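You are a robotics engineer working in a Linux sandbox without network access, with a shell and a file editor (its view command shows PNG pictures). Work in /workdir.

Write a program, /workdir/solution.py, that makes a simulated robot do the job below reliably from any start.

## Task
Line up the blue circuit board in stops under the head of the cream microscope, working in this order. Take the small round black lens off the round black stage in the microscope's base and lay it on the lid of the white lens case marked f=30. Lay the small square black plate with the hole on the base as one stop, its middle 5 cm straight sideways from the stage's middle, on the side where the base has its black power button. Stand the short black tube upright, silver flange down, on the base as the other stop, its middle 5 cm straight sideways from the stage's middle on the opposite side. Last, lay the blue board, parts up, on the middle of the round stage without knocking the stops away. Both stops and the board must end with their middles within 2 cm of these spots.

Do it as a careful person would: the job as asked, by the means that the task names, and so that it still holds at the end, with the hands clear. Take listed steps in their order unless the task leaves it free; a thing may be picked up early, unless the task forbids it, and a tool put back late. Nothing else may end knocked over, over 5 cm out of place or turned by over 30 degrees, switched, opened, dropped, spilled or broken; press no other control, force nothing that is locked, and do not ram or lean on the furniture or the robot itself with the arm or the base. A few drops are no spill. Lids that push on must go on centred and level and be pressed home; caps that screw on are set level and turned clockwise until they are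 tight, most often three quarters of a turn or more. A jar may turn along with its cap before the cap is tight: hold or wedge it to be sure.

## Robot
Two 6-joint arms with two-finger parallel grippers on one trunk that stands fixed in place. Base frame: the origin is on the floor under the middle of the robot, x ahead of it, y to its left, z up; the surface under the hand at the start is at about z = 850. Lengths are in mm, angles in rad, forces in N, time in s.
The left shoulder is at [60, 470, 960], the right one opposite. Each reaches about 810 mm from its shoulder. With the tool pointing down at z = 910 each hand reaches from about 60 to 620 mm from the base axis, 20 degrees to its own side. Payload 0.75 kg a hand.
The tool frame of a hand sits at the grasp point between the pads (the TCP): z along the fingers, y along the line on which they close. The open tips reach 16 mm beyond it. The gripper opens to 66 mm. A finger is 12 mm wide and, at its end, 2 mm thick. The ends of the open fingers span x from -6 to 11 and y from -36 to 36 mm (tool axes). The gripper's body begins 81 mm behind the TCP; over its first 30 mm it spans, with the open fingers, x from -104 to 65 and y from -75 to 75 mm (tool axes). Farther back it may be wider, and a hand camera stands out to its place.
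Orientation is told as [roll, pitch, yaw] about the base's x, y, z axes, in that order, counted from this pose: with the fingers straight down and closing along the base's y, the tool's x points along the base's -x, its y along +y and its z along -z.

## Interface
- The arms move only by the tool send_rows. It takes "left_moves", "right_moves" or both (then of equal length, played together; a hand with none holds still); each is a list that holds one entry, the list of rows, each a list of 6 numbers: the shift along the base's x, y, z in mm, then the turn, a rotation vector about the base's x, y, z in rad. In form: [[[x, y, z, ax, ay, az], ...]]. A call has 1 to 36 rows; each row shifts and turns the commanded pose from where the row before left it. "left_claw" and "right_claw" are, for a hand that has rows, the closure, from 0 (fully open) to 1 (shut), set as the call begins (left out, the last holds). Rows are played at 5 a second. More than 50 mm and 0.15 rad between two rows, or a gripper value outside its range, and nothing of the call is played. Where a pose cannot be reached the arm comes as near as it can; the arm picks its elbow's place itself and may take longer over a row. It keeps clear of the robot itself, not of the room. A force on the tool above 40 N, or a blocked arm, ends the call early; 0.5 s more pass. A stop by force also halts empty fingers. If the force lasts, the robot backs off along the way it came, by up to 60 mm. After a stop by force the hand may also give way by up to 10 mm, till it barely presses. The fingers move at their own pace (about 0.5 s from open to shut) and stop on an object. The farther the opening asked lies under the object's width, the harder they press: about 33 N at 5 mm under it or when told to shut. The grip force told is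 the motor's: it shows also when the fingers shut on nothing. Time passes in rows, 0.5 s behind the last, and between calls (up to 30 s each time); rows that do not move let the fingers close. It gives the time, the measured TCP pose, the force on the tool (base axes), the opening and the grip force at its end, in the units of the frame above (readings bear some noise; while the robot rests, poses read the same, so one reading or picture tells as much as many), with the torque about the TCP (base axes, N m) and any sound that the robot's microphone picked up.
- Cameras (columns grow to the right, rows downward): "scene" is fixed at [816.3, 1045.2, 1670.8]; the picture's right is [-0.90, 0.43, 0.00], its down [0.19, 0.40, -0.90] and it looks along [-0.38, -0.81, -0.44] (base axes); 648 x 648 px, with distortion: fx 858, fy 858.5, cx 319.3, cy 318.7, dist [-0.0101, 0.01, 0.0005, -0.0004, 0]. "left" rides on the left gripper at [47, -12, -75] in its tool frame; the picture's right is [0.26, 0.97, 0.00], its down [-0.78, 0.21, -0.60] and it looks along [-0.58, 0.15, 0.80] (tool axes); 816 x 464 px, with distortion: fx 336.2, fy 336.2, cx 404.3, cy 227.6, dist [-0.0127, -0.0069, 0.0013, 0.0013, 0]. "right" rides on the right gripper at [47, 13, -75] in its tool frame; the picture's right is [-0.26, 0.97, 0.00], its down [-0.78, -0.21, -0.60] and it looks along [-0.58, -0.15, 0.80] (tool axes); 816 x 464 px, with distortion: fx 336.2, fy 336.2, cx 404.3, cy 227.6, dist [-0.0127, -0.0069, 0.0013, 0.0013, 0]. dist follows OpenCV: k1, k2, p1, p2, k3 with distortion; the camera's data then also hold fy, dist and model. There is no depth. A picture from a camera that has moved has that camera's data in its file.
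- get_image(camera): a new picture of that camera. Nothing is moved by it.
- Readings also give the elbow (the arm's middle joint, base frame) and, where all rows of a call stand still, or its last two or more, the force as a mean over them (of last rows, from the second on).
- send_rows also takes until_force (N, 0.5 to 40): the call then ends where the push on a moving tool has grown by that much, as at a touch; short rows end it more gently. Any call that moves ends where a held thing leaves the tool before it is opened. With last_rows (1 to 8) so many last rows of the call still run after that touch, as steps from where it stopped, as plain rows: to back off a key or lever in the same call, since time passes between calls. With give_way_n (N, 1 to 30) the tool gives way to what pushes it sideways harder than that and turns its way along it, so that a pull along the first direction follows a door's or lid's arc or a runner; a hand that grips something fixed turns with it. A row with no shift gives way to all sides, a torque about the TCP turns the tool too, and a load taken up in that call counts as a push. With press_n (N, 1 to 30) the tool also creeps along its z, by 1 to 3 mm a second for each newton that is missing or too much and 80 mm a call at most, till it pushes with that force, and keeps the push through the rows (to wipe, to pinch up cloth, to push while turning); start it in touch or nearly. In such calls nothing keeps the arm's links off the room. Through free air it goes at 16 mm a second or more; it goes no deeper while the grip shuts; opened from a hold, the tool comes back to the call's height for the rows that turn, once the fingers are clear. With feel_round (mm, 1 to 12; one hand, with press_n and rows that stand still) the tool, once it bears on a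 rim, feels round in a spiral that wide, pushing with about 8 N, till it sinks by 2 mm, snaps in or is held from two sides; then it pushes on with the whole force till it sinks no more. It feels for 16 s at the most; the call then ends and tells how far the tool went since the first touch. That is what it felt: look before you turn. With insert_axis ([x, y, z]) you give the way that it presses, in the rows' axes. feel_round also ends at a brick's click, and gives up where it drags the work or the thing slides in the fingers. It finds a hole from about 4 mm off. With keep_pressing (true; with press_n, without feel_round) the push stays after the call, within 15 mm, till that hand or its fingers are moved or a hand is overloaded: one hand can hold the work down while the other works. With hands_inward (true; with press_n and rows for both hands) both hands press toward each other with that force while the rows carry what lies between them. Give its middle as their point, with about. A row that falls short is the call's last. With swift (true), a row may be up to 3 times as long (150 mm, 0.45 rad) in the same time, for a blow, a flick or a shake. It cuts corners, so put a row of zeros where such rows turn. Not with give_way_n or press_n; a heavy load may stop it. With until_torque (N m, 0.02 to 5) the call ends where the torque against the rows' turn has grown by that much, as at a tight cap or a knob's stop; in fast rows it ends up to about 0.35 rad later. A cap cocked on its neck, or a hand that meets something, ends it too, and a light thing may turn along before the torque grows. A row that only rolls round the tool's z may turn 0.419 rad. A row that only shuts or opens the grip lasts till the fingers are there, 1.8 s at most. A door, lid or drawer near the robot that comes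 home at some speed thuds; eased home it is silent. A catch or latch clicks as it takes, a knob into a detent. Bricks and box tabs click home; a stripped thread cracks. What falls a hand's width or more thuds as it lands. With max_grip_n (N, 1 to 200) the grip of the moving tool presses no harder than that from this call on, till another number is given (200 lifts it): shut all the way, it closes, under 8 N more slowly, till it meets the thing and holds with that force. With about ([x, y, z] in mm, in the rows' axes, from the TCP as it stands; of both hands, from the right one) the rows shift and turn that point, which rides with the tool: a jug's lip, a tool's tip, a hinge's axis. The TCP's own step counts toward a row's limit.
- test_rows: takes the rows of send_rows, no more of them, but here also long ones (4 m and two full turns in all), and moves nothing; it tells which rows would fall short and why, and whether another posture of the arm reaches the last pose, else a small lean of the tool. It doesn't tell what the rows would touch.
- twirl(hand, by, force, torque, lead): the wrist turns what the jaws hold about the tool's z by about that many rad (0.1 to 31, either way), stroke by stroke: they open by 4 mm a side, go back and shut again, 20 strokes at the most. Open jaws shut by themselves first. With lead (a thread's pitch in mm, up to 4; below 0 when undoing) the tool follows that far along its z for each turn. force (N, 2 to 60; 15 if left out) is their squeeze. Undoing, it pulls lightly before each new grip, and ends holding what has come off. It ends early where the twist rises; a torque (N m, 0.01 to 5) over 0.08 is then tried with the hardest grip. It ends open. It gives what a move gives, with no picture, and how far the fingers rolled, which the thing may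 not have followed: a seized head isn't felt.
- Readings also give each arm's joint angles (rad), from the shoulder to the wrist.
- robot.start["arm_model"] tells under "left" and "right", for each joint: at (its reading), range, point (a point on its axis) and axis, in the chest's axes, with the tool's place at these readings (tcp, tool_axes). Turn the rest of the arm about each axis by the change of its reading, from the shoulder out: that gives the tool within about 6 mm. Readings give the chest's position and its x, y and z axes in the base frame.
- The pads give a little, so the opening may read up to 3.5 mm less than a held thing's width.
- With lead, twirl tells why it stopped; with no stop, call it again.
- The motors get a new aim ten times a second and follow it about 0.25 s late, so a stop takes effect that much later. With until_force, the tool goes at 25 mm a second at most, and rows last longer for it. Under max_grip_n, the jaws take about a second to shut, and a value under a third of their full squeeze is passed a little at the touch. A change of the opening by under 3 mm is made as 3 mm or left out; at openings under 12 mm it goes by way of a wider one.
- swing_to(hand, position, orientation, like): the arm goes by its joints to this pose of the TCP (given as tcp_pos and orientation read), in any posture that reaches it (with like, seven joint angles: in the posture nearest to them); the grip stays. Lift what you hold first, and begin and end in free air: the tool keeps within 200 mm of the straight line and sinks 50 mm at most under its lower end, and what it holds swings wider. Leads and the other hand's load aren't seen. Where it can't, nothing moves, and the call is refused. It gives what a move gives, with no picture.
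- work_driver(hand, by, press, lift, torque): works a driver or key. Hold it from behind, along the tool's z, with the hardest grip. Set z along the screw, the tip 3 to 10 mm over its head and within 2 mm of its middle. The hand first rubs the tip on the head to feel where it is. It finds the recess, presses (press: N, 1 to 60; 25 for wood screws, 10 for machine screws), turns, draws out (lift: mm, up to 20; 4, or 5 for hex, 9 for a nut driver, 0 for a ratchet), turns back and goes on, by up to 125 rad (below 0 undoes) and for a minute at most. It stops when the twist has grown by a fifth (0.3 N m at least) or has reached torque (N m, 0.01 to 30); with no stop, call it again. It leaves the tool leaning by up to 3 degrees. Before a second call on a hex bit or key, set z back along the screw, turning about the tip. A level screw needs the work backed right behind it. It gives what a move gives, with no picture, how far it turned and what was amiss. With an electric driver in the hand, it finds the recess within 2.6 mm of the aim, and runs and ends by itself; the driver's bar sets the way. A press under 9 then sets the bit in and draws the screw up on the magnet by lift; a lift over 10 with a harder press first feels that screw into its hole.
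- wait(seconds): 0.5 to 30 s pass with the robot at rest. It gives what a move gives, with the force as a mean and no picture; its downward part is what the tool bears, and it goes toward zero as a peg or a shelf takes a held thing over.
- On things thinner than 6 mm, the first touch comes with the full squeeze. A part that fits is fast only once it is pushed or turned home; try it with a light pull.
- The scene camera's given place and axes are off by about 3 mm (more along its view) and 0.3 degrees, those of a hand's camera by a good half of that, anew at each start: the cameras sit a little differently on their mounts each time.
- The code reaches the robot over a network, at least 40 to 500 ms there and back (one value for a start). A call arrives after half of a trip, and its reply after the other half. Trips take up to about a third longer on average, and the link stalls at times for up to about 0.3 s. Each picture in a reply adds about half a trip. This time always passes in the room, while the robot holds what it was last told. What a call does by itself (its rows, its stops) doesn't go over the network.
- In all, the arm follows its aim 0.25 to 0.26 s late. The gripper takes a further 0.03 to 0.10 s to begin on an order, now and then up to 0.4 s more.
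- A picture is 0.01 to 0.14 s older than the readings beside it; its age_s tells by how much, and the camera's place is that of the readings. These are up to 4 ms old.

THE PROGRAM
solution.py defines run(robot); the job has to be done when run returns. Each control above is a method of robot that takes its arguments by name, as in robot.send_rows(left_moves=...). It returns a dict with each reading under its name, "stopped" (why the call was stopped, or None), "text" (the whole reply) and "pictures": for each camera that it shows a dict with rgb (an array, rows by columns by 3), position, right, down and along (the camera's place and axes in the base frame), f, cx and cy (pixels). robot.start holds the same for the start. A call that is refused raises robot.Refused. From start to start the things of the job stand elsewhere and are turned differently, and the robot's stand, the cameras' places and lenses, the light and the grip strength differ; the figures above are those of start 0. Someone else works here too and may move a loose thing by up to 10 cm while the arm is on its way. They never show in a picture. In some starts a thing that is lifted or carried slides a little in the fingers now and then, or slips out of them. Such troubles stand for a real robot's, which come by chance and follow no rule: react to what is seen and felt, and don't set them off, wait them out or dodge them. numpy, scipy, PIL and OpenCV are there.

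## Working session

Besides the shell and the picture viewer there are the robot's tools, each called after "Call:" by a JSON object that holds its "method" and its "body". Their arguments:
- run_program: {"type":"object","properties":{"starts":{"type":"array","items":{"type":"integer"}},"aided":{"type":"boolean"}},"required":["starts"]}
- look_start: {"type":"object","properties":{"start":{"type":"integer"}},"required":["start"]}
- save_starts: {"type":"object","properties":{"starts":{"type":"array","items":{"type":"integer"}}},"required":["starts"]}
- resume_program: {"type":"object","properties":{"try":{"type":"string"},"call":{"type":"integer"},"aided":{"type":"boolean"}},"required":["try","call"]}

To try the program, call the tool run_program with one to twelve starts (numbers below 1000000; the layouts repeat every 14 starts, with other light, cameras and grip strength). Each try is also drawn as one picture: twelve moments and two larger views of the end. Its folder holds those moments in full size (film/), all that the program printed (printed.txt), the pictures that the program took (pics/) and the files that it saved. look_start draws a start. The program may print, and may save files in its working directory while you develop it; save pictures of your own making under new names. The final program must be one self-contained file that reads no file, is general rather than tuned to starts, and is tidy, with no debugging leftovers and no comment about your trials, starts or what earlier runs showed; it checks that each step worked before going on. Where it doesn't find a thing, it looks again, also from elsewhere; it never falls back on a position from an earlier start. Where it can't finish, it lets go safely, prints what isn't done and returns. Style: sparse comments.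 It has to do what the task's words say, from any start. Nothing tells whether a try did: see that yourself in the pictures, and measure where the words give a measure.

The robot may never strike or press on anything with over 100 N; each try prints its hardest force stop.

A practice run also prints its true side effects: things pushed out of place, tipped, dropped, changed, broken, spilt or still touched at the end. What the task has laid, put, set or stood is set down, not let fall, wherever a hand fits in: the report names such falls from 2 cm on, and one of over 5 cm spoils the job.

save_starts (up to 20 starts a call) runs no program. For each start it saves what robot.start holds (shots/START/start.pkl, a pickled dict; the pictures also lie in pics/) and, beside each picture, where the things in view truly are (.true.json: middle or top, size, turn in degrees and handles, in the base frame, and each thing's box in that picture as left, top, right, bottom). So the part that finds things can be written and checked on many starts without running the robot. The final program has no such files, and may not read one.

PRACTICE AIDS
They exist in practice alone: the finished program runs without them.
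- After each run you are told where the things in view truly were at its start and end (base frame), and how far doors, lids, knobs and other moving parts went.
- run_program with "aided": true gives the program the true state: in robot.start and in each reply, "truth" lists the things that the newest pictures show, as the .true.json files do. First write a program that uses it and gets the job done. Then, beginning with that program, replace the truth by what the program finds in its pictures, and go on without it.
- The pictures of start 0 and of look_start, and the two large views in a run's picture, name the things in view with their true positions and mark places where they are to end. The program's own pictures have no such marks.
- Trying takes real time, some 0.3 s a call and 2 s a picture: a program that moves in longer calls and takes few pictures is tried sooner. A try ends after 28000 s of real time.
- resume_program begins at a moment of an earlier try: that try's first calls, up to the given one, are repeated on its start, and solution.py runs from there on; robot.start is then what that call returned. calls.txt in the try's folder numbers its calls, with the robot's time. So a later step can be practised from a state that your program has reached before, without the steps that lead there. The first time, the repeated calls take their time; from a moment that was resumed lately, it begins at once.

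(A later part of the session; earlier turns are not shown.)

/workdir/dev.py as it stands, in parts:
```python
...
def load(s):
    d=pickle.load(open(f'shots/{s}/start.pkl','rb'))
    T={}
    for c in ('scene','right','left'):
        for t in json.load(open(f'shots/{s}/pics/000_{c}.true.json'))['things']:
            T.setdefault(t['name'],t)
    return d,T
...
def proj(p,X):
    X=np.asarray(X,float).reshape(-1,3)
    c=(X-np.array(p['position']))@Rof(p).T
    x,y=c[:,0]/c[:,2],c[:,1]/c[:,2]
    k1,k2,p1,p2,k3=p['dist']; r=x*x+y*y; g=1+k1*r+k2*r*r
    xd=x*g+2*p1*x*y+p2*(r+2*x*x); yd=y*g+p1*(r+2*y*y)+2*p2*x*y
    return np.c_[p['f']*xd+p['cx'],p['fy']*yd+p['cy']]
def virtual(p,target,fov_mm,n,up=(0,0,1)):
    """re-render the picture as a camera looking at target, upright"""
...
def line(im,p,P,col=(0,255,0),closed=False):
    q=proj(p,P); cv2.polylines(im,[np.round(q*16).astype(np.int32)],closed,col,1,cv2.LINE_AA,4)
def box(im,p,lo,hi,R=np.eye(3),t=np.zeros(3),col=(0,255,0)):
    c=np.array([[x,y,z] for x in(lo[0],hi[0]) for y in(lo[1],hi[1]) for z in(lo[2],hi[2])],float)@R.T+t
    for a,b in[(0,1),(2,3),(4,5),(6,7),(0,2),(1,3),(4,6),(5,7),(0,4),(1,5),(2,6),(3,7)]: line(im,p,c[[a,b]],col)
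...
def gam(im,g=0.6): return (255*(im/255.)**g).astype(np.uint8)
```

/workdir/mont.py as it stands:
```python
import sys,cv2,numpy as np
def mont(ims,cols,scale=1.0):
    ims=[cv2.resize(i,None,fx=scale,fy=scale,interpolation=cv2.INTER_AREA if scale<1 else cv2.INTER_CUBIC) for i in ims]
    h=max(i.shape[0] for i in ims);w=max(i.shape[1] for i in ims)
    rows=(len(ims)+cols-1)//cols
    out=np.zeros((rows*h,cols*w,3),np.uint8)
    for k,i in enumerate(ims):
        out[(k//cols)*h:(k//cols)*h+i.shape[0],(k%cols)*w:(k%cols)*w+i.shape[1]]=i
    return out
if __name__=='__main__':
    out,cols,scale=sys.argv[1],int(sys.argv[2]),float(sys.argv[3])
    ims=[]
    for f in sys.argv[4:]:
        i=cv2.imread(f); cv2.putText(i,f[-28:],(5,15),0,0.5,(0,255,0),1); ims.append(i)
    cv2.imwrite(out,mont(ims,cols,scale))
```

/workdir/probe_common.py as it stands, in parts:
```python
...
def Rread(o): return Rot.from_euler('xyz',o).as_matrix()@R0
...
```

```bash
cd /workdir; cat > vis0.py <<'EOF'
import cv2
import numpy as np
from scipy.spatial import cKDTree
from scipy.spatial.transform import Rotation as Rot

TABLE = 850.0
PITCH = 25.0


def rotation(vector):
    return cv2.Rodrigues(np.asarray(vector, float))[0]


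def rotvec(R):
    return Rot.from_matrix(R).as_rotvec()


def squared_up(R):
    u, _, vt = np.linalg.svd(R)
    return u @ vt


class View:
    def __init__(self, picture):
        self.rgb = np.asarray(picture["rgb"], np.uint8)
        self.grey = self.rgb.astype(np.float32).mean(2)
        self.o = np.array(picture["position"], float)
        self.R = squared_up(np.array([picture[k] for k in ("right", "down", "along")], float).T)
        self.f = np.array([picture["f"], picture.get("fy", picture["f"])], float)
        self.c = np.array([picture["cx"], picture["cy"]], float)
        self.dist = np.array(picture.get("dist", np.zeros(5)), float)
        self.free = np.ones(self.grey.shape, np.uint8)

    def pixels(self, cam):
        z = np.maximum(cam[..., 2], 1e-3)
        x, y = np.clip(cam[..., 0] / z, -1.7, 1.7), np.clip(cam[..., 1] / z, -1.2, 1.2)
        k1, k2, p1, p2, k3 = self.dist
        r = x * x + y * y
        g = 1 + r * (k1 + r * (k2 + r * k3))
        u = x * g + 2 * p1 * x * y + p2 * (r + 2 * x * x)
        v = y * g + p1 * (r + 2 * y * y) + 2 * p2 * x * y
        return np.stack([u, v], -1) * self.f + self.c

    def project(self, points):
        return self.pixels((np.asarray(points, float) - self.o) @ self.R)

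    def top(self, xs, ys, z, image=None):
        X, Y = np.meshgrid(xs, ys, indexing="ij")
        uv = self.project(np.stack([X, Y, np.full(X.shape, z)], -1)).astype(np.float32)
        image = self.grey if image is None else image
        flat = cv2.remap(image, uv[..., 0], uv[..., 1], cv2.INTER_LINEAR, borderMode=cv2.BORDER_REPLICATE)
        return flat, cv2.remap(self.free, uv[..., 0], uv[..., 1], cv2.INTER_NEAREST) > 0


def find_holes(view, centre, half):
    step = 1.0
    xs, ys = (np.arange(c - half, c + half, step) for c in centre[:2])
    flat, seen = view.top(xs, ys, TABLE)
    g = np.log(flat + 6)
    core = cv2.GaussianBlur(g, (0, 0), 1.5)
    rim = np.min([np.roll(core, (int(round(7 * np.cos(a))), int(round(7 * np.sin(a)))), (0, 1))
                  for a in np.arange(10) * np.pi / 5], 0)
    blob = cv2.GaussianBlur(g, (0, 0), 4) - core
    peak = (blob == cv2.dilate(blob, np.ones((9, 9), np.uint8))) & (rim - core > 0.10)
    peak &= cv2.erode(seen.astype(np.uint8), np.ones((13, 13), np.uint8), borderValue=0) > 0
    i, j = np.nonzero(peak)
    di = (blob[i + 1, j] - blob[i - 1, j]) / (2 * (2 * blob[i, j] - blob[i + 1, j] - blob[i - 1, j]) + 1e-9)
    dj = (blob[i, j + 1] - blob[i, j - 1]) / (2 * (2 * blob[i, j] - blob[i, j + 1] - blob[i, j - 1]) + 1e-9)
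    return np.c_[xs[i] + di * step, ys[j] + dj * step]


def number_holes(holes):
    tree = cKDTree(holes)
    steps = np.array([(1, 0), (0, 1), (-1, 0), (0, -1)])
    gaps, near = tree.query(holes[:, None] + PITCH * steps)
    best, used = {}, set()
    for seed in np.argsort(gaps.sum(1))[:40]:
        if seed in used or np.sort(gaps[seed])[2] > 8:
            continue
        number = {seed: (0, 0)}
        basis = {seed: np.eye(2) * PITCH}
        for axis in (0, 1):
            k = axis if gaps[seed, axis] < gaps[seed, axis + 2] else axis + 2
            basis[seed][axis] = (holes[near[seed, k]] - holes[seed]) * (1 if k < 2 else -1)
        queue = [seed]
        for a in queue:
            miss, found = tree.query(holes[a] + steps @ basis[a])
            for k, b in enumerate(found):
                if miss[k] < 3.5 and b not in number:
                    number[b] = tuple(number[a] + steps[k])
                    basis[b] = basis[a].copy()
                    basis[b][k % 2] = 0.5 * (basis[a][k % 2] + (holes[b] - holes[a]) * (1 if k < 2 else -1))
                    queue.append(b)
        used |= set(number)
        if len(number) > len(best):
            best = number
    return np.array(list(best), int), np.array(list(best.values()), float)


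def fit_grid(view, centre, half):
    """Turns and shifts the view until the table's holes lie on a square grid; gives the grid's phase."""
    holes = find_holes(view, centre, half)
    if len(holes) < 12:
        return None
    which, number = number_holes(holes)
    if len(which) < 10 or np.ptp(number, axis=0).min() < 2:
        return None
    rays = (np.c_[holes, np.full(len(holes), TABLE)] - view.o) @ view.R
    R, o = view.R.copy(), view.o.copy()
    phase = np.mean(holes[which] - PITCH * number, 0)

    def land(R, z):
        d = rays @ R.T
        return o[:2] + d[:, :2] * ((TABLE - z) / np.minimum(d[:, 2:], -1e-3))

    for n in range(12):
        at = land(R, o[2])
        if n >= 5:
            number = np.round((at - phase) / PITCH)
            which = np.nonzero(np.hypot(*(at - phase - PITCH * number).T) < 3)[0]
            number = number[which]
            if len(which) < 10:
                return None
        miss = at[which] - phase - PITCH * number
        J = np.zeros((len(which), 2, 6))
        for k in range(3):
            J[..., k] = (land(rotation(np.eye(3)[k] * 1e-4) @ R, o[2]) - at)[which] / 1e-4
        J[..., 3] = (land(R, o[2] + 0.1) - at)[which] / 0.1
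        J[..., 4:] = -np.eye(2)
        w = np.repeat(1 / np.sqrt(1 + (miss ** 2).sum(1) / (16 if n < 3 else 1.5)), 2)
        J = J.reshape(-1, 6) * w[:, None]
        d = np.linalg.lstsq(J, -miss.ravel() * w, rcond=None)[0]
        R, o[2], phase = rotation(d[:3]) @ R, o[2] + d[3], phase + d[4:]
    rms = np.sqrt(np.mean(miss ** 2))
    return dict(R=R, o=o, phase=phase % PITCH, n=len(which), rms=rms, sd=np.sqrt(np.diag(np.linalg.pinv(J.T @ J))) * max(rms, 0.5), miss=miss, number=number)
EOF
cat > g1.py <<'EOF'
from dev import *
from vis0 import *
from probe_common import *
import time
np.set_printoptions(precision=2,suppress=True,linewidth=200)
def show(tag,p,S,tcp=None):
    v=View(p);t=time.time();h=v.o[2]-850
    a=v.R[:2,2];c=v.o[:2]+a/np.linalg.norm(a)*h*0.6
    g=fit_grid(v,c,np.clip(h*1.2,130,300))
    if g is None: print(tag,None);return
    dxy=(S[:2]+12.5-g['phase']+12.5)%25-12.5
    dR=g['R']@v.R.T;o=g['o']+np.r_[dxy,0]
    print(tag,'n',g['n'],'rms %.2f'%g['rms'],'rot',np.degrees(rotvec(dR)),'cam',o-v.o,'tcp',o+dR@(tcp-v.o)-tcp,'sd',np.degrees(g['sd'][:3]),g['sd'][3:],'%.2fs'%(time.time()-t))
L=pickle.load(open('runs/003_start11/log.pkl','rb'))
for i,r in enumerate(L): show(i,r['pictures']['right'],np.array([500,-50]),np.array(r['right_tcp_pos']))
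for s in range(14):
    d,T=load(s)
    for c in('left','right'): show((s,c[0]),d['pictures'][c],np.array(T['microscope stage']['top']),np.array(d[c+'_tcp_pos']))
EOF
python3 g1.py
```

```text
0 n 290 rms 0.34 rot [-0.65  0.57 -3.72] cam [2.17 1.49 2.23] tcp [ 0.4  -2.36  1.95] sd [0.02 0.02 0.01] [0.11 0.1  0.15] 0.10s
1 n 183 rms 0.32 rot [ 0.92  0.19 -3.59] cam [1.29 0.81 0.39] tcp [ 0.22 -3.44 -0.12] sd [0.02 0.02 0.02] [0.18 0.15 0.23] 0.05s
2 n 89 rms 0.25 rot [ 1.87 -0.17 -3.05] cam [ 1.97  0.17 -0.81] tcp [ 1.26 -4.17 -0.99] sd [0.04 0.05 0.06] [0.35 0.32 0.51] 0.04s
3 n 55 rms 0.54 rot [ 1.28  2.61 -2.56] cam [-1.89 -1.66 -1.04] tcp [-0.2  -4.57 -3.17] sd [0.08 0.09 0.1 ] [0.59 0.55 0.85] 0.04s
4 n 38 rms 0.48 rot [ 0.25  3.69 -1.9 ] cam [-1.89 -4.86  1.16] tcp [ 0.21 -5.24  0.7 ] sd [0.09 0.09 0.11] [0.7  1.08 0.47] 0.03s
5 n 187 rms 0.37 rot [-0.69  0.92 -3.75] cam [-1.09 -3.43  3.01] tcp [ 0.73 -5.15  2.26] sd [0.02 0.03 0.02] [0.17 0.21 0.14] 0.04s
6 n 74 rms 0.48 rot [-0.92  0.96 -3.72] cam [ 0.73 -5.78  3.48] tcp [ 2.16 -5.37  3.23] sd [0.08 0.09 0.04] [0.47 0.59 0.37] 0.04s
7 n 76 rms 0.43 rot [-0.95  0.84 -3.81] cam [ 2.64 -6.75  2.01] tcp [ 2.87 -4.98  2.34] sd [0.08 0.1  0.03] [0.43 0.59 0.39] 0.04s
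8 n 152 rms 0.32 rot [ 0.92  0.25 -3.68] cam [ 2.34 -7.3   0.98] tcp [ 2.58 -6.04  1.12] sd [0.02 0.05 0.01] [0.2  0.32 0.16] 0.04s
9 n 193 rms 0.30 rot [-0.62  0.61 -3.87] cam [2.42 0.95 2.81] tcp [ 0.6  -3.02  2.47] sd [0.02 0.02 0.02] [0.1  0.1  0.15] 0.04s
10 n 121 rms 0.27 rot [-0.61  0.63 -3.9 ] cam [2.44 0.36 2.76] tcp [ 0.62 -3.68  2.39] sd [0.04 0.03 0.03] [0.13 0.13 0.19] 0.02s
11 n 71 rms 0.25 rot [-0.65  0.65 -3.97] cam [2.62 0.24 2.78] tcp [ 0.76 -3.91  2.4 ] sd [0.06 0.05 0.04] [0.17 0.18 0.25] 0.02s
12 n 47 rms 0.33 rot [-0.56  0.68 -4.01] cam [2.42 0.17 3.14] tcp [ 0.56 -3.87  2.72] sd [0.09 0.07 0.06] [0.2  0.22 0.32] 0.01s
13 n 46 rms 0.23 rot [ 0.41  0.14 -3.87] cam [ 1.76 -0.84  1.32] tcp [ 0.6  -5.16  1.05] sd [0.09 0.08 0.08] [0.22 0.24 0.41] 0.01s
14 n 30 rms 0.23 rot [ 1.23 -0.29 -3.6 ] cam [ 2.78 -2.01  0.64] tcp [ 1.98 -6.44  0.73] sd [0.08 0.12 0.12] [0.32 0.25 0.47] 0.01s
15 n 26 rms 0.25 rot [ 0.92  2.41 -3.14] cam [-2.02 -3.27  1.14] tcp [-0.65 -6.09 -0.63] sd [0.1  0.11 0.14] [0.27 0.38 0.42] 0.01s
16 n 49 rms 0.68 rot [ 0.01  1.39 -3.71] cam [-0.6  -3.4   1.58] tcp [ 0.9  -6.95  0.25] sd [0.09 0.11 0.09] [0.33 0.38 0.44] 0.01s
17 n 52 rms 0.50 rot [-0.2   1.24 -3.79] cam [ 0.34 -3.28  1.46] tcp [ 2.02 -7.13  0.11] sd [0.06 0.1  0.07] [0.33 0.26 0.33] 0.01s
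18 n 51 rms 0.51 rot [-0.22  1.21 -3.83] cam [ 0.31 -3.1   1.37] tcp [ 2.06 -7.01  0.04] sd [0.06 0.09 0.07] [0.32 0.26 0.34] 0.01s
19 n 40 rms 0.49 rot [-0.27  1.3  -3.79] cam [ 0.42 -3.18  1.61] tcp [ 2.05 -7.11  0.15] sd [0.11 0.13 0.08] [0.37 0.31 0.44] 0.01s
(0, 'l') None
(0, 'r') n 279 rms 0.35 rot [ 2.92 -1.27  1.38] cam [-5.3  -4.31  2.77] tcp [-3.37  0.69  3.27] sd [0.02 0.01 0.01] [0.11 0.11 0.19] 0.05s
(1, 'l') None
(1, 'r') n 253 rms 0.48 rot [-0.79 -1.16  0.13] cam [-0.91  0.09 -2.2 ] tcp [ 0.64 -0.84 -1.06] sd [0.03 0.02 0.01] [0.15 0.13 0.23] 0.05s
(2, 'l') None
(2, 'r') n 153 rms 0.38 rot [ 0.14  0.08 -1.06] cam [-0.85  1.58  2.68] tcp [-1.2   0.91  2.58] sd [0.03 0.02 0.01] [0.14 0.15 0.22] 0.05s
(3, 'l') n 210 rms 0.40 rot [ 1.29 -5.29  0.92] cam [-9.14 10.91 -7.14] tcp [-2.6  13.36 -2.21] sd [0.02 0.01 0.01] [0.1  0.1  0.15] 0.05s
(3, 'r') n 286 rms 0.36 rot [-0.93  0.26  2.06] cam [ 0.46 -1.22  2.99] tcp [ 0.55 -0.75  2.97] sd [0.02 0.01 0.01] [0.12 0.11 0.19] 0.05s
(4, 'l') n 154 rms 0.36 rot [-2.34 -0.64 -1.11] cam [-1.87 -0.4  -1.49] tcp [-0.81 -4.42 -1.41] sd [0.02 0.02 0.01] [0.13 0.11 0.16] 0.04s
(4, 'r') n 235 rms 0.40 rot [-0.04 -1.25  0.79] cam [-1.87  2.39 -2.24] tcp [-0.06  2.98 -1.2 ] sd [0.02 0.02 0.01] [0.12 0.1  0.16] 0.05s
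(5, 'l') None
(5, 'r') n 191 rms 0.40 rot [ 3.98  3.01 -0.76] cam [ 1.83 -3.94  3.27] tcp [-2.36  0.82  0.16] sd [0.03 0.03 0.02] [0.16 0.17 0.28] 0.04s
(6, 'l') None
(6, 'r') n 169 rms 0.31 rot [-4.01 -0.8   0.15] cam [ 4.02  1.85 -2.61] tcp [ 5.1  -3.26 -0.86] sd [0.02 0.03 0.02] [0.27 0.2  0.24] 0.05s
(7, 'l') n 181 rms 0.42 rot [ 0.14 -0.49  0.7 ] cam [ 0.24 -1.07  1.43] tcp [ 0.71 -0.31  1.86] sd [0.03 0.02 0.02] [0.13 0.15 0.21] 0.05s
(7, 'r') n 198 rms 0.43 rot [ 3.42 -0.59  0.19] cam [-9.64  9.52 -0.31] tcp [-8.83 14.2  -0.43] sd [0.03 0.02 0.01] [0.12 0.12 0.2 ] 0.05s
(8, 'l') None
(8, 'r') n 249 rms 0.46 rot [-1.55 -2.96 -0.71] cam [-3.65  0.28 -1.44] tcp [ 0.01 -2.31  1.39] sd [0.02 0.02 0.01] [0.13 0.12 0.21] 0.05s
(9, 'l') n 182 rms 0.42 rot [ 0.63 -3.55 -1.35] cam [-4.89 -2.06 -3.38] tcp [ 0.01 -2.42 -0.17] sd [0.02 0.02 0.01] [0.12 0.12 0.19] 0.04s
(9, 'r') n 198 rms 0.32 rot [ 2.85 -0.74 -3.16] cam [-3.25  7.8  -1.11] tcp [-2.99  8.96 -1.15] sd [0.02 0.02 0.01] [0.13 0.12 0.19] 0.04s
(10, 'l') n 176 rms 0.39 rot [-1.93  3.08  3.66] cam [3.76 3.6  1.73] tcp [-1.23  3.82 -1.09] sd [0.03 0.03 0.02] [0.13 0.17 0.22] 0.05s
(10, 'r') n 211 rms 0.43 rot [ 0.93 -1.61  6.25] cam [-3.64 -1.83 -0.47] tcp [-0.38  4.72  0.73] sd [0.02 0.02 0.01] [0.13 0.1  0.18] 0.04s
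(11, 'l') n 171 rms 0.30 rot [ 1.8  -1.58 -5.22] cam [ 1.16  1.68 -4.02] tcp [ 4.37 -0.36 -2.29] sd [0.02 0.02 0.01] [0.11 0.12 0.18] 0.04s
(11, 'r') n 311 rms 0.38 rot [-0.68  0.58 -3.67] cam [2.57 1.96 2.88] tcp [ 0.83 -1.9   2.59] sd [0.02 0.01 0.01] [0.12 0.11 0.16] 0.05s
(12, 'l') n 266 rms 0.35 rot [0.44 0.04 2.58] cam [ 2.24 -4.14 -1.25] tcp [ 1.57 -1.48 -1.17] sd [0.03 0.02 0.01] [0.14 0.12 0.22] 0.04s
(12, 'r') n 138 rms 0.29 rot [-0.37 -2.83 -0.71] cam [-6.62  1.72  0.97] tcp [-3.09  0.65  3.4 ] sd [0.04 0.02 0.02] [0.21 0.11 0.24] 0.04s
(13, 'l') n 167 rms 0.41 rot [ 0.73 -1.11 -0.38] cam [-1.22  1.01  0.47] tcp [0.32 1.66 1.54] sd [0.02 0.03 0.02] [0.31 0.2  0.27] 0.04s
(13, 'r') n 204 rms 0.46 rot [ 3.31 -2.43 -3.99] cam [-1.88  2.44  0.41] tcp [0.48 3.4  1.78] sd [0.02 0.02 0.02] [0.12 0.11 0.17] 0.04s
```

```bash
cd /workdir; cat > kin0.py <<'EOF'
import numpy as np
UP,BEND,FORE,HAND=305.94,0.1974,300.0,199.7
def Ry(a):
    c,s=np.cos(a),np.sin(a);return np.array([[c,0,s],[0,1,0],[-s,0,c]])
def Rz(a):
    c,s=np.cos(a),np.sin(a);return np.array([[c,-s,0],[s,c,0],[0,0,1]])
def fk(q,side):
    sh=np.array([60,470 if side=='left' else -470,960.])
    A=Rz(q[0]);el=sh+A@Ry(q[1]+BEND)[:,2]*UP;B=A@Ry(q[1]+q[2]);w=el+B[:,2]*FORE
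    R=B@Rz(q[3])@Ry(q[4])@Rz(q[5]);return w+HAND*R[:,2],R
def qof(r,side):
    q=np.array(r[side+'_joint angles'])[[0,1,3,4,5,6]]
    return q*[-1,1,1,-1,1,-1] if side=='left' else q
def ik(p,R,side,near):
    sh=np.array([60,470 if side=='left' else -470,960.])
    w=p-HAND*R[:,2]-sh;q0=np.arctan2(w[1],w[0]);r=np.hypot(w[0],w[1]);d=np.linalg.norm(w)
    if d>UP+FORE: return None
    e=np.arccos((d*d-UP*UP-FORE*FORE)/(2*UP*FORE));a=np.arctan2(r,w[2])-np.arctan2(FORE*np.sin(e),UP+FORE*np.cos(e))
    q1=a-BEND;q2=e+BEND;M=(Rz(q0)@Ry(q1+q2)).T@R
    out=[]
    for s in(1,-1):
        out.append(np.array([q0,q1,q2,np.arctan2(s*M[1,2],s*M[0,2]),s*np.arccos(np.clip(M[2,2],-1,1)),np.arctan2(s*M[2,1],-s*M[2,0])]))
    return min(out,key=lambda q:abs(q-near).sum())
EOF
cat > k1.py <<'EOF'
from dev import *
from vis0 import *
from kin0 import *
from probe_common import *
from scipy.optimize import least_squares
np.set_printoptions(precision=2,suppress=True,linewidth=200)
L=pickle.load(open('runs/003_start11/log.pkl','rb'));side='right';S=np.array([500,-50])
D=[]
for r in L:
    q=qof(r,side);p,R=fk(q,side);t=np.array(r[side+'_tcp_pos']);Rr=Rread(r[side+'_orientation'])
    v=View(r['pictures'][side]);h=v.o[2]-850;a=v.R[:2,2];g=fit_grid(v,v.o[:2]+a/np.linalg.norm(a)*h*0.6,np.clip(h*1.2,130,300))
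    dxy=(S[:2]+12.5-g['phase']+12.5)%25-12.5;o=g['o']+np.r_[dxy,0]
    qr=ik(t,Rr,side,q);qc=ik(*r['cmd'],side,q)
    co=Rr.T@(v.o-t);cR=Rr.T@v.R
    Rt=g['R']@cR.T;tt=o-Rt@co;qt=ik(tt,Rt,side,q)
    print('fk',p-t,'cam',co,'true-read',np.degrees(qt-qr),'read-cmd',np.degrees(qr-qc))
    D.append((qr,tt,Rt))
def res(x):
    o=[]
    for q,t,R in D:
        p,Q=fk(q+x[:6],side);p=p+Q@x[6:9];Q=Q@rotation(x[9:12]);o+=[t-p,rotvec(R@Q.T)*200]
    return np.r_[np.concatenate(o),x[6:9]/2,x[9:12]/0.004]
f=least_squares(res,np.zeros(12));print(np.degrees(f.x[:6]),f.x[6:9],np.degrees(f.x[9:]));print(f.fun[:-6].reshape(-1,6))
EOF
python3 k1.py
```

```text
fk [0.12 0.23 0.22] cam [ 47.58  12.8  -75.43] true-read [-0.42  0.32 -0.67  0.08  1.22  3.31] read-cmd [ 0.23  0.75 -0.52 -0.06  0.63  0.22]
fk [0.08 0.42 0.29] cam [ 47.9   12.56 -75.62] true-read [-0.22  0.06 -0.1  -0.04  0.93  3.37] read-cmd [ 0.29  0.22 -0.16  0.03  0.48 -0.23]
fk [-0.44  0.04  0.18] cam [ 47.91  12.65 -76.19] true-read [-0.25  0.04  0.24 -0.17  0.78  3.48] read-cmd [ 0.37  0.19 -0.19 -0.02  0.2  -0.64]
fk [-0.    0.48  0.32] cam [ 47.54  13.38 -75.52] true-read [-1.02 -0.36  0.31  1.28  0.82  2.1 ] read-cmd [-0.61 -0.07 -0.35  1.77  0.8  -2.03]
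fk [-0.   -0.19  0.31] cam [ 46.82  12.87 -75.14] true-read [-1.9   0.28 -0.14  0.59  2.22  2.56] read-cmd [-0.83 -0.1  -0.01  0.48  1.66  0.04]
fk [0.37 0.15 0.37] cam [ 46.64  13.21 -75.62] true-read [-0.99  0.08 -0.49  0.27  1.47  2.81] read-cmd [-1.2  -0.2  -0.27  1.41  1.04 -1.02]
fk [ 0.54 -0.13 -0.14] cam [ 46.41  12.5  -75.39] true-read [-1.16  0.39 -0.97  0.18  1.87  2.59] read-cmd [-0.67  0.3  -0.75  0.77  1.73 -0.56]
fk [0.29 0.28 0.45] cam [ 46.58  12.19 -75.63] true-read [-1.16  0.49 -0.9   0.09  1.66  2.67] read-cmd [-0.33  0.35 -0.92  0.32  2.03 -0.2 ]
fk [0.34 0.35 0.27] cam [ 46.63  12.35 -75.51] true-read [-1.01 -0.08 -0.27  0.21  1.05  2.5 ] read-cmd [-0.39  1.57 -1.84  1.36  2.34 -1.48]
fk [ 0.64  0.14 -0.06] cam [ 47.6   12.75 -75.33] true-read [-0.43  0.13 -0.64  0.08  1.38  3.42] read-cmd [ 0.23 -1.13  1.12 -0.08  0.1   0.25]
fk [-0.1   0.57 -0.32] cam [ 47.92  13.18 -75.12] true-read [-0.48 -0.02 -0.46  0.05  1.36  3.4 ] read-cmd [ 0.15 -1.29  0.35 -0.05  0.22  0.16]
fk [0.39 0.35 0.21] cam [ 47.92  12.83 -75.55] true-read [-0.52 -0.07 -0.42  0.06  1.41  3.42] read-cmd [ 0.16 -1.25  0.54 -0.14  0.07  0.22]
fk [ 0.8  -0.06 -0.4 ] cam [ 47.42  12.58 -75.12] true-read [-0.53 -0.18 -0.35  0.14  1.4   3.41] read-cmd [ 0.15 -1.46  0.73 -0.05 -0.    0.18]
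fk [0.3  0.21 0.05] cam [ 47.61  12.46 -75.59] true-read [-0.38 -0.31  0.1  -0.01  0.99  3.37] read-cmd [-0.17  0.13  0.67 -0.05 -0.26  0.01]
fk [-0.09  0.35  0.26] cam [ 47.46  13.28 -75.73] true-read [-0.42 -0.35  0.4  -0.15  0.85  3.44] read-cmd [ 0.04 -0.99  0.57 -0.11  0.31 -0.11]
fk [0.29 0.56 0.08] cam [ 47.36  13.21 -75.14] true-read [-1.2  -0.6   0.38  2.22  1.27  0.85] read-cmd [-0.81 -0.27  0.29  5.04  1.27 -5.29]
fk [ 0.43  0.29 -0.19] cam [ 46.93  13.13 -75.19] true-read [-0.56 -0.56  0.56  0.2   0.85  3.2 ] read-cmd [-0.43 -1.01  1.46  1.03 -0.56 -1.26]
fk [ 0.22  0.17 -0.28] cam [ 47.06  13.28 -75.39] true-read [-0.54 -0.53  0.53  0.15  0.97  3.24] read-cmd [-0.34 -0.97  1.46  0.82 -0.65 -0.93]
fk [ 0.25  0.49 -0.15] cam [ 47.24  13.23 -75.34] true-read [-0.52 -0.5   0.5   0.08  0.98  3.34] read-cmd [-0.32 -0.93  1.38  0.99 -0.62 -0.88]
fk [-0.21  0.54  0.05] cam [ 47.29  13.22 -75.26] true-read [-0.56 -0.49  0.44  0.22  1.1   3.18] read-cmd [-0.27 -0.88  1.34  0.73 -0.6  -0.65]
[-0.79  0.22 -0.05  0.11  0.85  3.07] [ 1.44  0.83 -2.95] [-0.2  -0.11  0.  ]
[[ 0.51  0.74 -0.21 -0.35 -0.04  0.4 ]
 [ 0.83  0.3  -0.6   0.16 -0.3   0.59]
 [ 1.54 -0.15 -0.9   0.3  -0.52  0.76]
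 [ 0.45  0.78 -1.13  0.77  0.88  0.79]
 [ 0.52  0.29  0.4   0.8   1.62  0.18]
 [ 0.46  0.3   0.05 -0.12 -0.22  0.28]
 [ 0.62  0.29  1.01 -0.29  0.03  0.41]
 [ 0.46  0.18  0.15  0.02 -0.04  0.1 ]
 [ 0.86 -0.5  -0.88  0.76 -0.42  0.88]
 [ 0.25  1.    0.62 -0.37 -0.01  0.03]
 [ 0.34  0.52  0.61 -0.44 -0.04 -0.03]
 [ 0.55  0.4   0.63 -0.55  0.07 -0.22]
 [ 0.39  0.51  0.96 -0.23  0.14 -0.35]
 [ 0.25 -0.37  0.2   0.19 -0.43  0.24]
 [ 0.82 -1.5  -0.02  0.35 -0.4   0.42]
 [ 0.71 -0.37  0.17  0.73  0.52  0.  ]
 [-1.02 -0.24  0.4   0.03 -0.17  0.02]
 [-0.82 -0.97  0.22 -0.42 -0.04 -0.05]
 [-0.79 -0.86  0.14 -0.47 -0.15 -0.2 ]
 [-0.8  -0.96  0.25 -0.66  0.19 -0.06]]
```

```bash
cd /workdir; cat > f1.py <<'EOF'
from dev import *
out=[]
for c in('right','left'):
    A=[];F=[]
    for s in range(40):
        d,T=load(s);p=d['pictures'][c];A.append(p['rgb'][...,::-1].astype(np.float32));F.append((p['f'],p['cx'],p['cy'],*p['dist'][:2]))
    print(np.mean(F,0),np.std(F,0),np.min(F,0),np.max(F,0))
    A=np.array(A);m=np.median(A,0);out.append(gam(m.astype(np.uint8),0.5))
im=mont(out,1,2.0)
for x in range(0,1632,100):
    cv2.line(im,(x,0),(x,12),(0,255,0));cv2.putText(im,str(x//2),(x,25),0,.4,(0,255,0))
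cv2.imwrite('v/a.png',im)
EOF
python3 f1.py
```

```text
[ 3.362e+02  4.043e+02  2.276e+02 -1.270e-02 -6.900e-03] [2.27373675e-13 2.84217094e-13 1.98951966e-13 6.93889390e-18
 1.73472348e-18] [ 3.362e+02  4.043e+02  2.276e+02 -1.270e-02 -6.900e-03] [ 3.362e+02  4.043e+02  2.276e+02 -1.270e-02 -6.900e-03]
[ 3.362e+02  4.043e+02  2.276e+02 -1.270e-02 -6.900e-03] [2.27373675e-13 2.84217094e-13 1.98951966e-13 6.93889390e-18
 1.73472348e-18] [ 3.362e+02  4.043e+02  2.276e+02 -1.270e-02 -6.900e-03] [ 3.362e+02  4.043e+02  2.276e+02 -1.270e-02 -6.900e-03]
```

View /workdir/v/a.png

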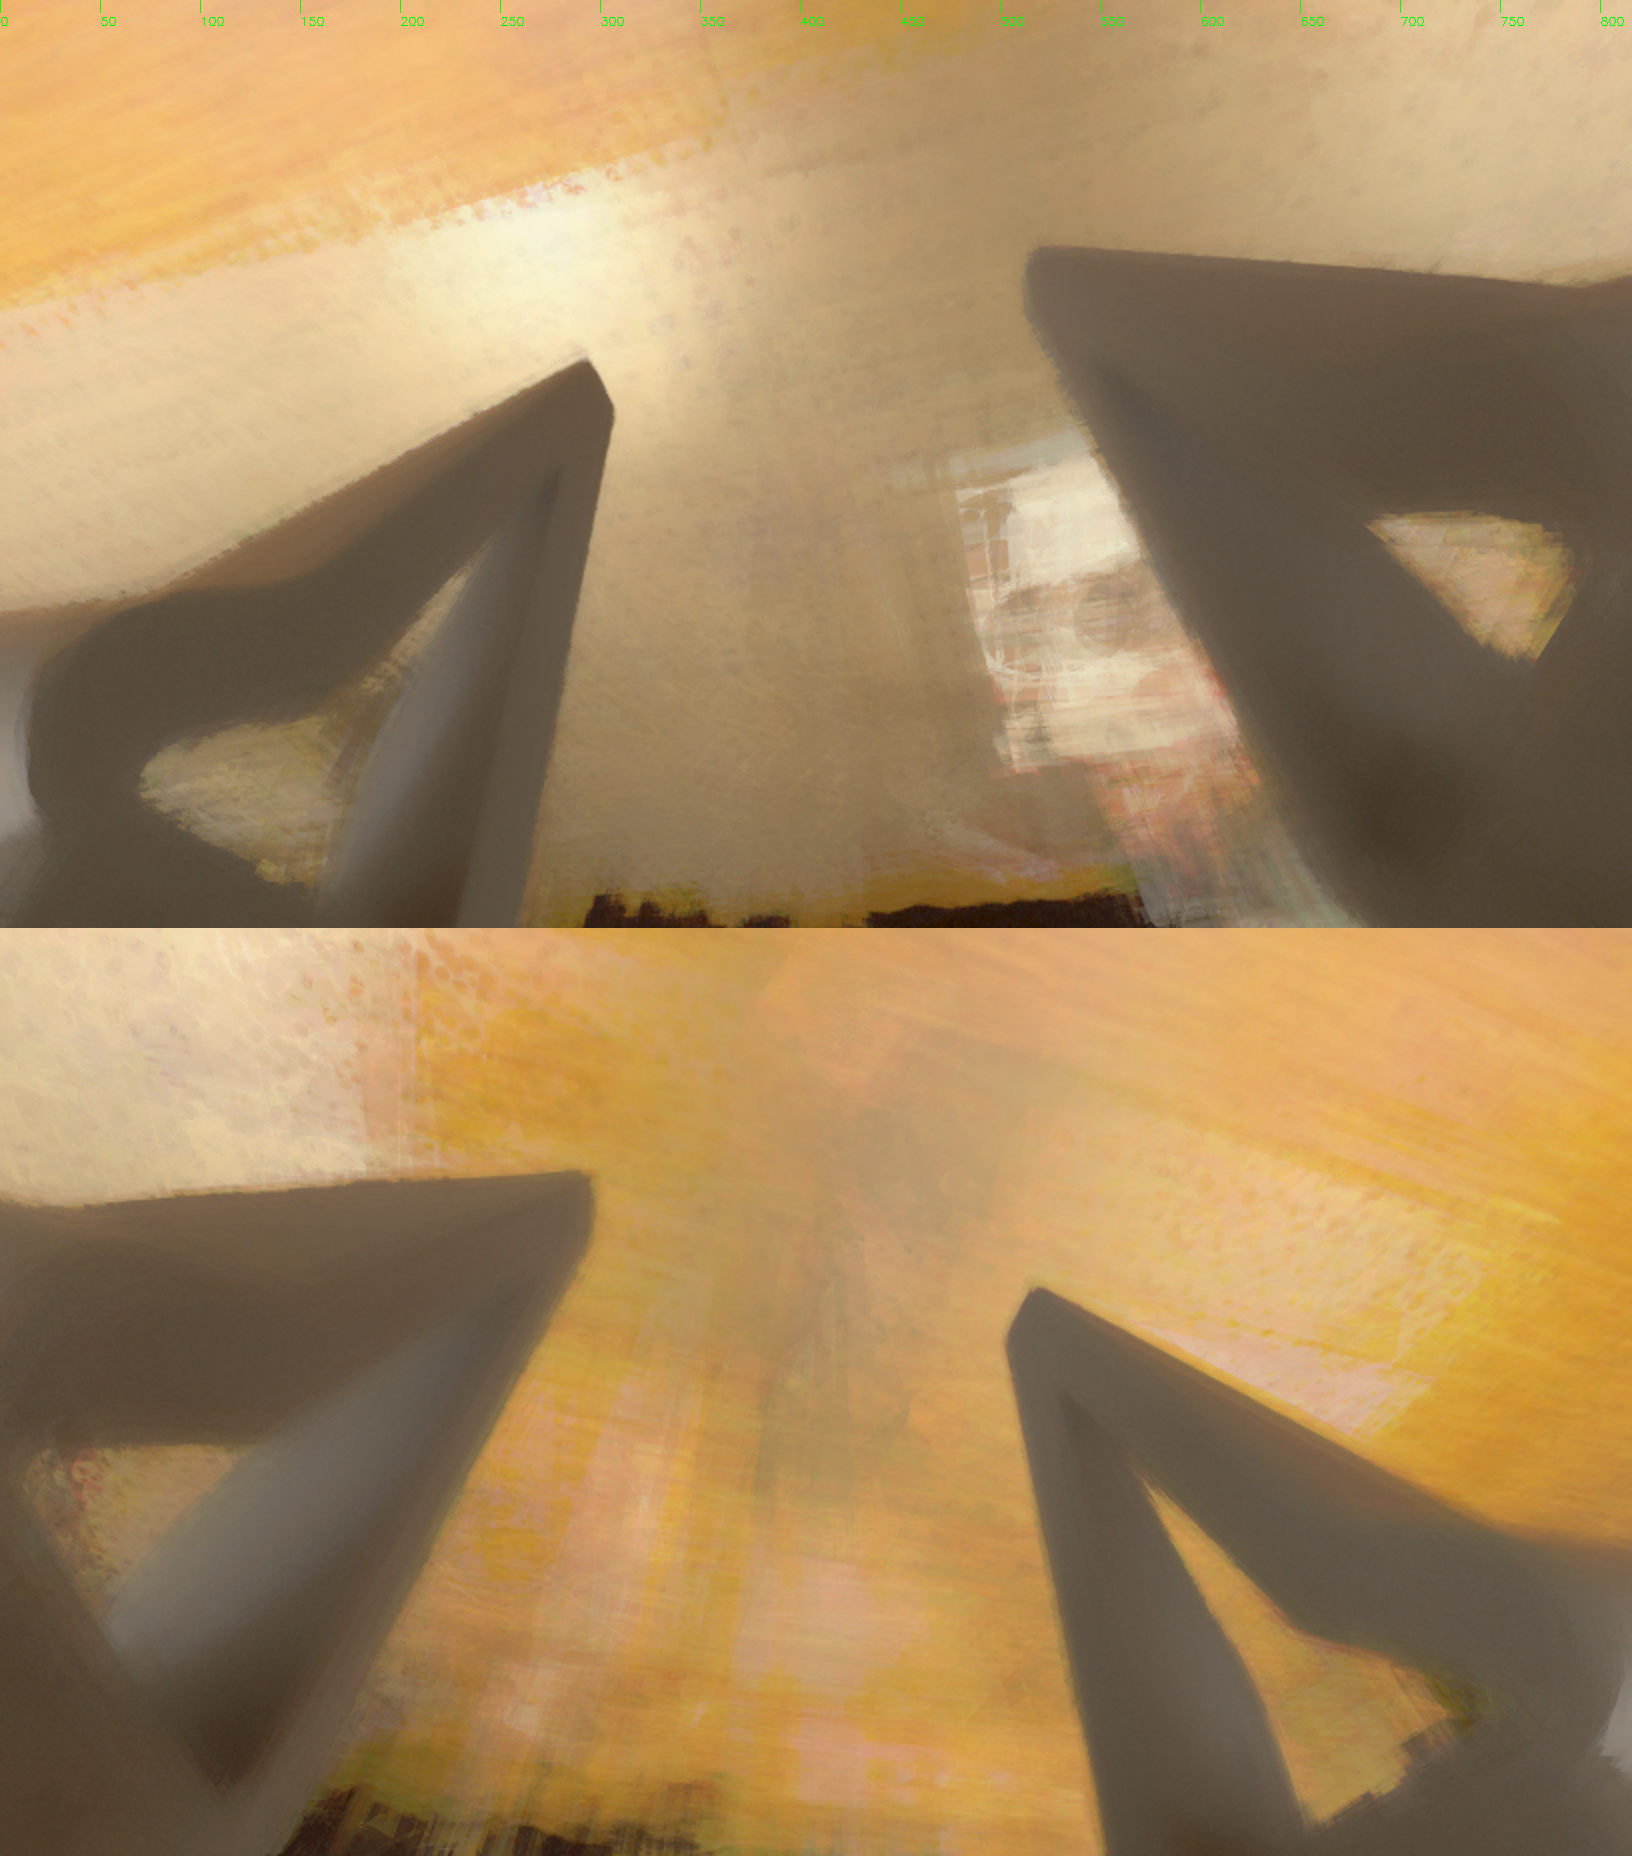

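```bash
cd /workdir; cat > f2.py <<'EOF'
from dev import *
from vis0 import *
from probe_common import Rread
from scipy.optimize import least_squares
from scipy.ndimage import map_coordinates
np.set_printoptions(precision=2,suppress=True,linewidth=200)
V=[]
for s in range(40):
    d,T=load(s)
    for c in('right','left'):
        v=View(d['pictures'][c]);R=Rread(d[c+'_orientation']);t=np.array(d[c+'_tcp_pos'])
        v.o=R.T@(v.o-t);v.R=R.T@v.R;v.side=c;v.g=np.log(cv2.GaussianBlur(v.grey,(0,0),1)+8);V.append(v)
for c in('right','left'):
    print(c,np.mean([v.o for v in V if v.side==c],0),np.std([v.o for v in V if v.side==c],0),np.round(np.mean([v.R for v in V if v.side==c],0),4).tolist())
v=V[0]
def tri(a,b):
    def r(x): return np.r_[v.project(x*[1,-1,1])-a,v.project(x)-b]
    f=least_squares(r,[0,33,16.]);return f.x,f.fun
print(tri([293,179],[515,123]),tri([307,203],[512,153]))
def pts(m):
    A,B=m[0:3],m[3:6];C=np.array([m[6],m[7],-25]);D=np.array([m[8],m[9],-25]);out=[]
    for sg in(1,-1):
        for a,b,ts in((C,A,np.linspace(.1,.95,14)),(A,B,[.3,.5,.7]),(B,D,np.linspace(.08,.9,14))):
            for t in ts: out.append(((a+(b-a)*t)*[1,sg,1],(b-a)*[1,sg,1]/np.linalg.norm(b-a),sg))
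    return [np.array(z) for z in zip(*out)]
def edges(v,m,sh,rng):
    P,Tn,sg=pts(m);u=v.project(P-sh);t=v.project(P-sh+Tn*.1)-u;t/=np.linalg.norm(t,axis=1)[:,None];n=np.c_[-t[:,1],t[:,0]]*sg[:,None]
    k=np.arange(-rng,rng+.1,.25);S=u[:,None]+k[None,:,None]*n[:,None];g=map_coordinates(v.grey,[S[...,1],S[...,0]],order=1,mode='nearest')
    from scipy.ndimage import gaussian_filter1d
    dg=gaussian_filter1d(g,4,axis=1,order=1)/(np.sort(g,1)[:,3:4]+15);j=dg.argmax(1)
    return u+k[j][:,None]*n,n,dg.max(1)
m=np.r_[tri([293,179],[515,123])[0],tri([307,203],[512,153])[0],22,42,-18,34]
SH=np.zeros((len(V),3))
for it in range(6):
    E=[]
    for i,v in enumerate(V):
        for rng in((14,8,4) if it<3 else (4,)):
            e,n,w=edges(v,m,SH[i],rng);P=pts(m)[0];w=(w>.03)*1.
            f=least_squares(lambda s:np.r_[w*((v.project(P-s)-e)*n).sum(1),s/5],SH[i],loss='cauchy',f_scale=.7);SH[i]=f.x
        E.append((e,n,w))
    mean=[SH[0::2].mean(0),SH[1::2].mean(0)];SH-=SH.mean(0)*[1,0,1]
    def r(m):
        P=pts(m)[0];return np.concatenate([w*((v.project(P-s)-e)*n).sum(1) for v,s,(e,n,w) in zip(V,SH,E)])
    f=least_squares(r,m,loss='cauchy',f_scale=.7);m=f.x;print(m,np.median(abs(f.fun)),mean,SH.std(0))
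print(SH[22],SH[0:8])
EOF
python3 f2.py
```

```text
right [ 47.11  12.43 -75.32] [0.45 0.56 0.12] [[-0.2561, -0.7759, -0.5766], [0.9667, -0.2056, -0.1527], [-0.0001, -0.5965, 0.8026]]
left [ 47.18 -12.43 -75.55] [0.32 0.28 0.16] [[0.2562, -0.7758, -0.5767], [0.9666, 0.2055, 0.1529], [-0.0001, -0.5966, 0.8025]]
(array([ 5.36, 36.41, 24.2 ]), array([-0.06, -0.25,  0.05,  0.22])) (array([-2.5 , 34.05, 20.6 ]), array([-0.18, -0.74,  0.16,  0.67]))
[  6.95  35.63  19.52  -3.44  34.12  17.04  18.6   47.98 -12.82  34.12] 0.19081803121575186 [array([-0.16,  0.29,  3.15]), array([-0.82, -0.01,  4.7 ])] [1.72 1.16 2.49]
[  8.56  33.92  16.21  -1.29  32.66  14.3   17.21  50.69 -13.85  35.51] 0.16862239308091695 [array([-0.07, -0.05,  1.34]), array([-0.66,  0.18,  2.63])] [1.71 1.26 2.29]
[  8.77  33.11  16.09  -0.45  32.14  14.04  16.9   51.38 -14.39  35.94] 0.15234048192149424 [array([ 0.23, -0.18, -0.16]), array([-0.25,  0.16,  0.67])] [1.71 1.24 1.75]
[  9.04  32.73  15.59  -0.44  32.11  13.88  16.78  51.8  -14.52  36.02] 0.169642313880226 [array([ 0.25, -0.17, -0.46]), array([-0.24,  0.15,  0.39])] [1.71 1.24 1.74]
[  9.06  32.71  15.56  -0.44  32.11  13.9   16.78  51.77 -14.52  36.02] 0.20458939433209444 [array([ 0.24, -0.18, -0.42]), array([-0.24,  0.15,  0.41])] [1.71 1.24 1.73]
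[  9.06  32.71  15.58  -0.44  32.11  13.89  16.79  51.76 -14.52  36.02] 0.2293990558116352 [array([ 0.24, -0.17, -0.42]), array([-0.24,  0.15,  0.42])] [1.71 1.24 1.73]
[ 0.8   0.3  -2.95] [[ 0.01 -1.75 -1.43]
 [-3.53  1.41  1.46]
 [ 0.45 -1.46  1.02]
 [ 0.   -1.07 -0.54]
 [ 1.45  0.12 -1.95]
 [-3.38  2.01  1.23]
 [ 0.93  1.41 -1.91]
 [ 2.71 -2.77  0.23]]
```

```bash
cd /workdir; cat > m4.py <<'EOF'
from dev import *
from vis0 import *
from probe_common import Rread
import sys
NOM={'right':(np.array([47.15,12.43,-75.45]),squared_up(np.array([[-0.2561,-0.7759,-0.5766],[0.9667,-0.2056,-0.1527],[0,-0.5965,0.8026]]))),
     'left':(np.array([47.15,-12.43,-75.45]),squared_up(np.array([[0.2561,-0.7759,-0.5766],[0.9667,0.2056,0.1527],[0,-0.5965,0.8026]])))}
def truecam(p,S,scene=False):
    v=View(p);h=v.o[2]-850;a=v.R[:2,2]
    g=fit_grid(v,S[:2]+[-100,0] if scene else v.o[:2]+a/np.linalg.norm(a)*h*0.6,400 if scene else np.clip(h*1.2,130,300))
    dxy=(S[:2]+12.5-g['phase']+12.5)%25-12.5;o=g['o']+np.r_[dxy,0]
    q=dict(p);q.update(position=o,right=g['R'][:,0],down=g['R'][:,1],along=g['R'][:,2]);return q,o,g['R']
def draw(im,q,R,t):
    box(im,q,[-24,-24,-16],[24,24,16],R@rotation([0,np.radians(25),0]),t+R@[-88,0,-112])
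    box(im,q,[-30,-75,-98],[30,75,-72],R,t,(255,255,0))
    box(im,q,[-22,-22,-200],[22,22,-98],R,t,(255,255,0))
    box(im,q,[-8,-8,-17],[8,8,-1],R@NOM[side][1],t+R@NOM[side][0],(255,0,255))
    for sg in(1,-1):
        line(im,q,t+np.array([[9,33*sg,15.6],[-.4,33*sg,14],[-22,37*sg,-45],[28,37*sg,-45]])@R.T,(0,0,255),True)
if __name__=='__main__':
    L=pickle.load(open('runs/003_start11/log.pkl','rb'));S=np.array([500,-50,912.]);side='right'
    ims=[]
    for i in (1,2,4,12,14,7):
        r=L[i];p,_,_=truecam(r['pictures']['scene'],S,True);_,o,Rc=truecam(r['pictures']['right'],S)
        R=Rc@NOM[side][1].T;t=o-R@(NOM[side][0]+[.8,.3,-2.95])
        im,q=virtual(p,t+R@[-30,0,-70],240,640);im=gam(im,0.55);draw(im,q,R,t);ims.append(im)
    cv2.imwrite('v/a.png',mont(ims,3))
EOF
python3 m4.py
```

```text
(no output)
```

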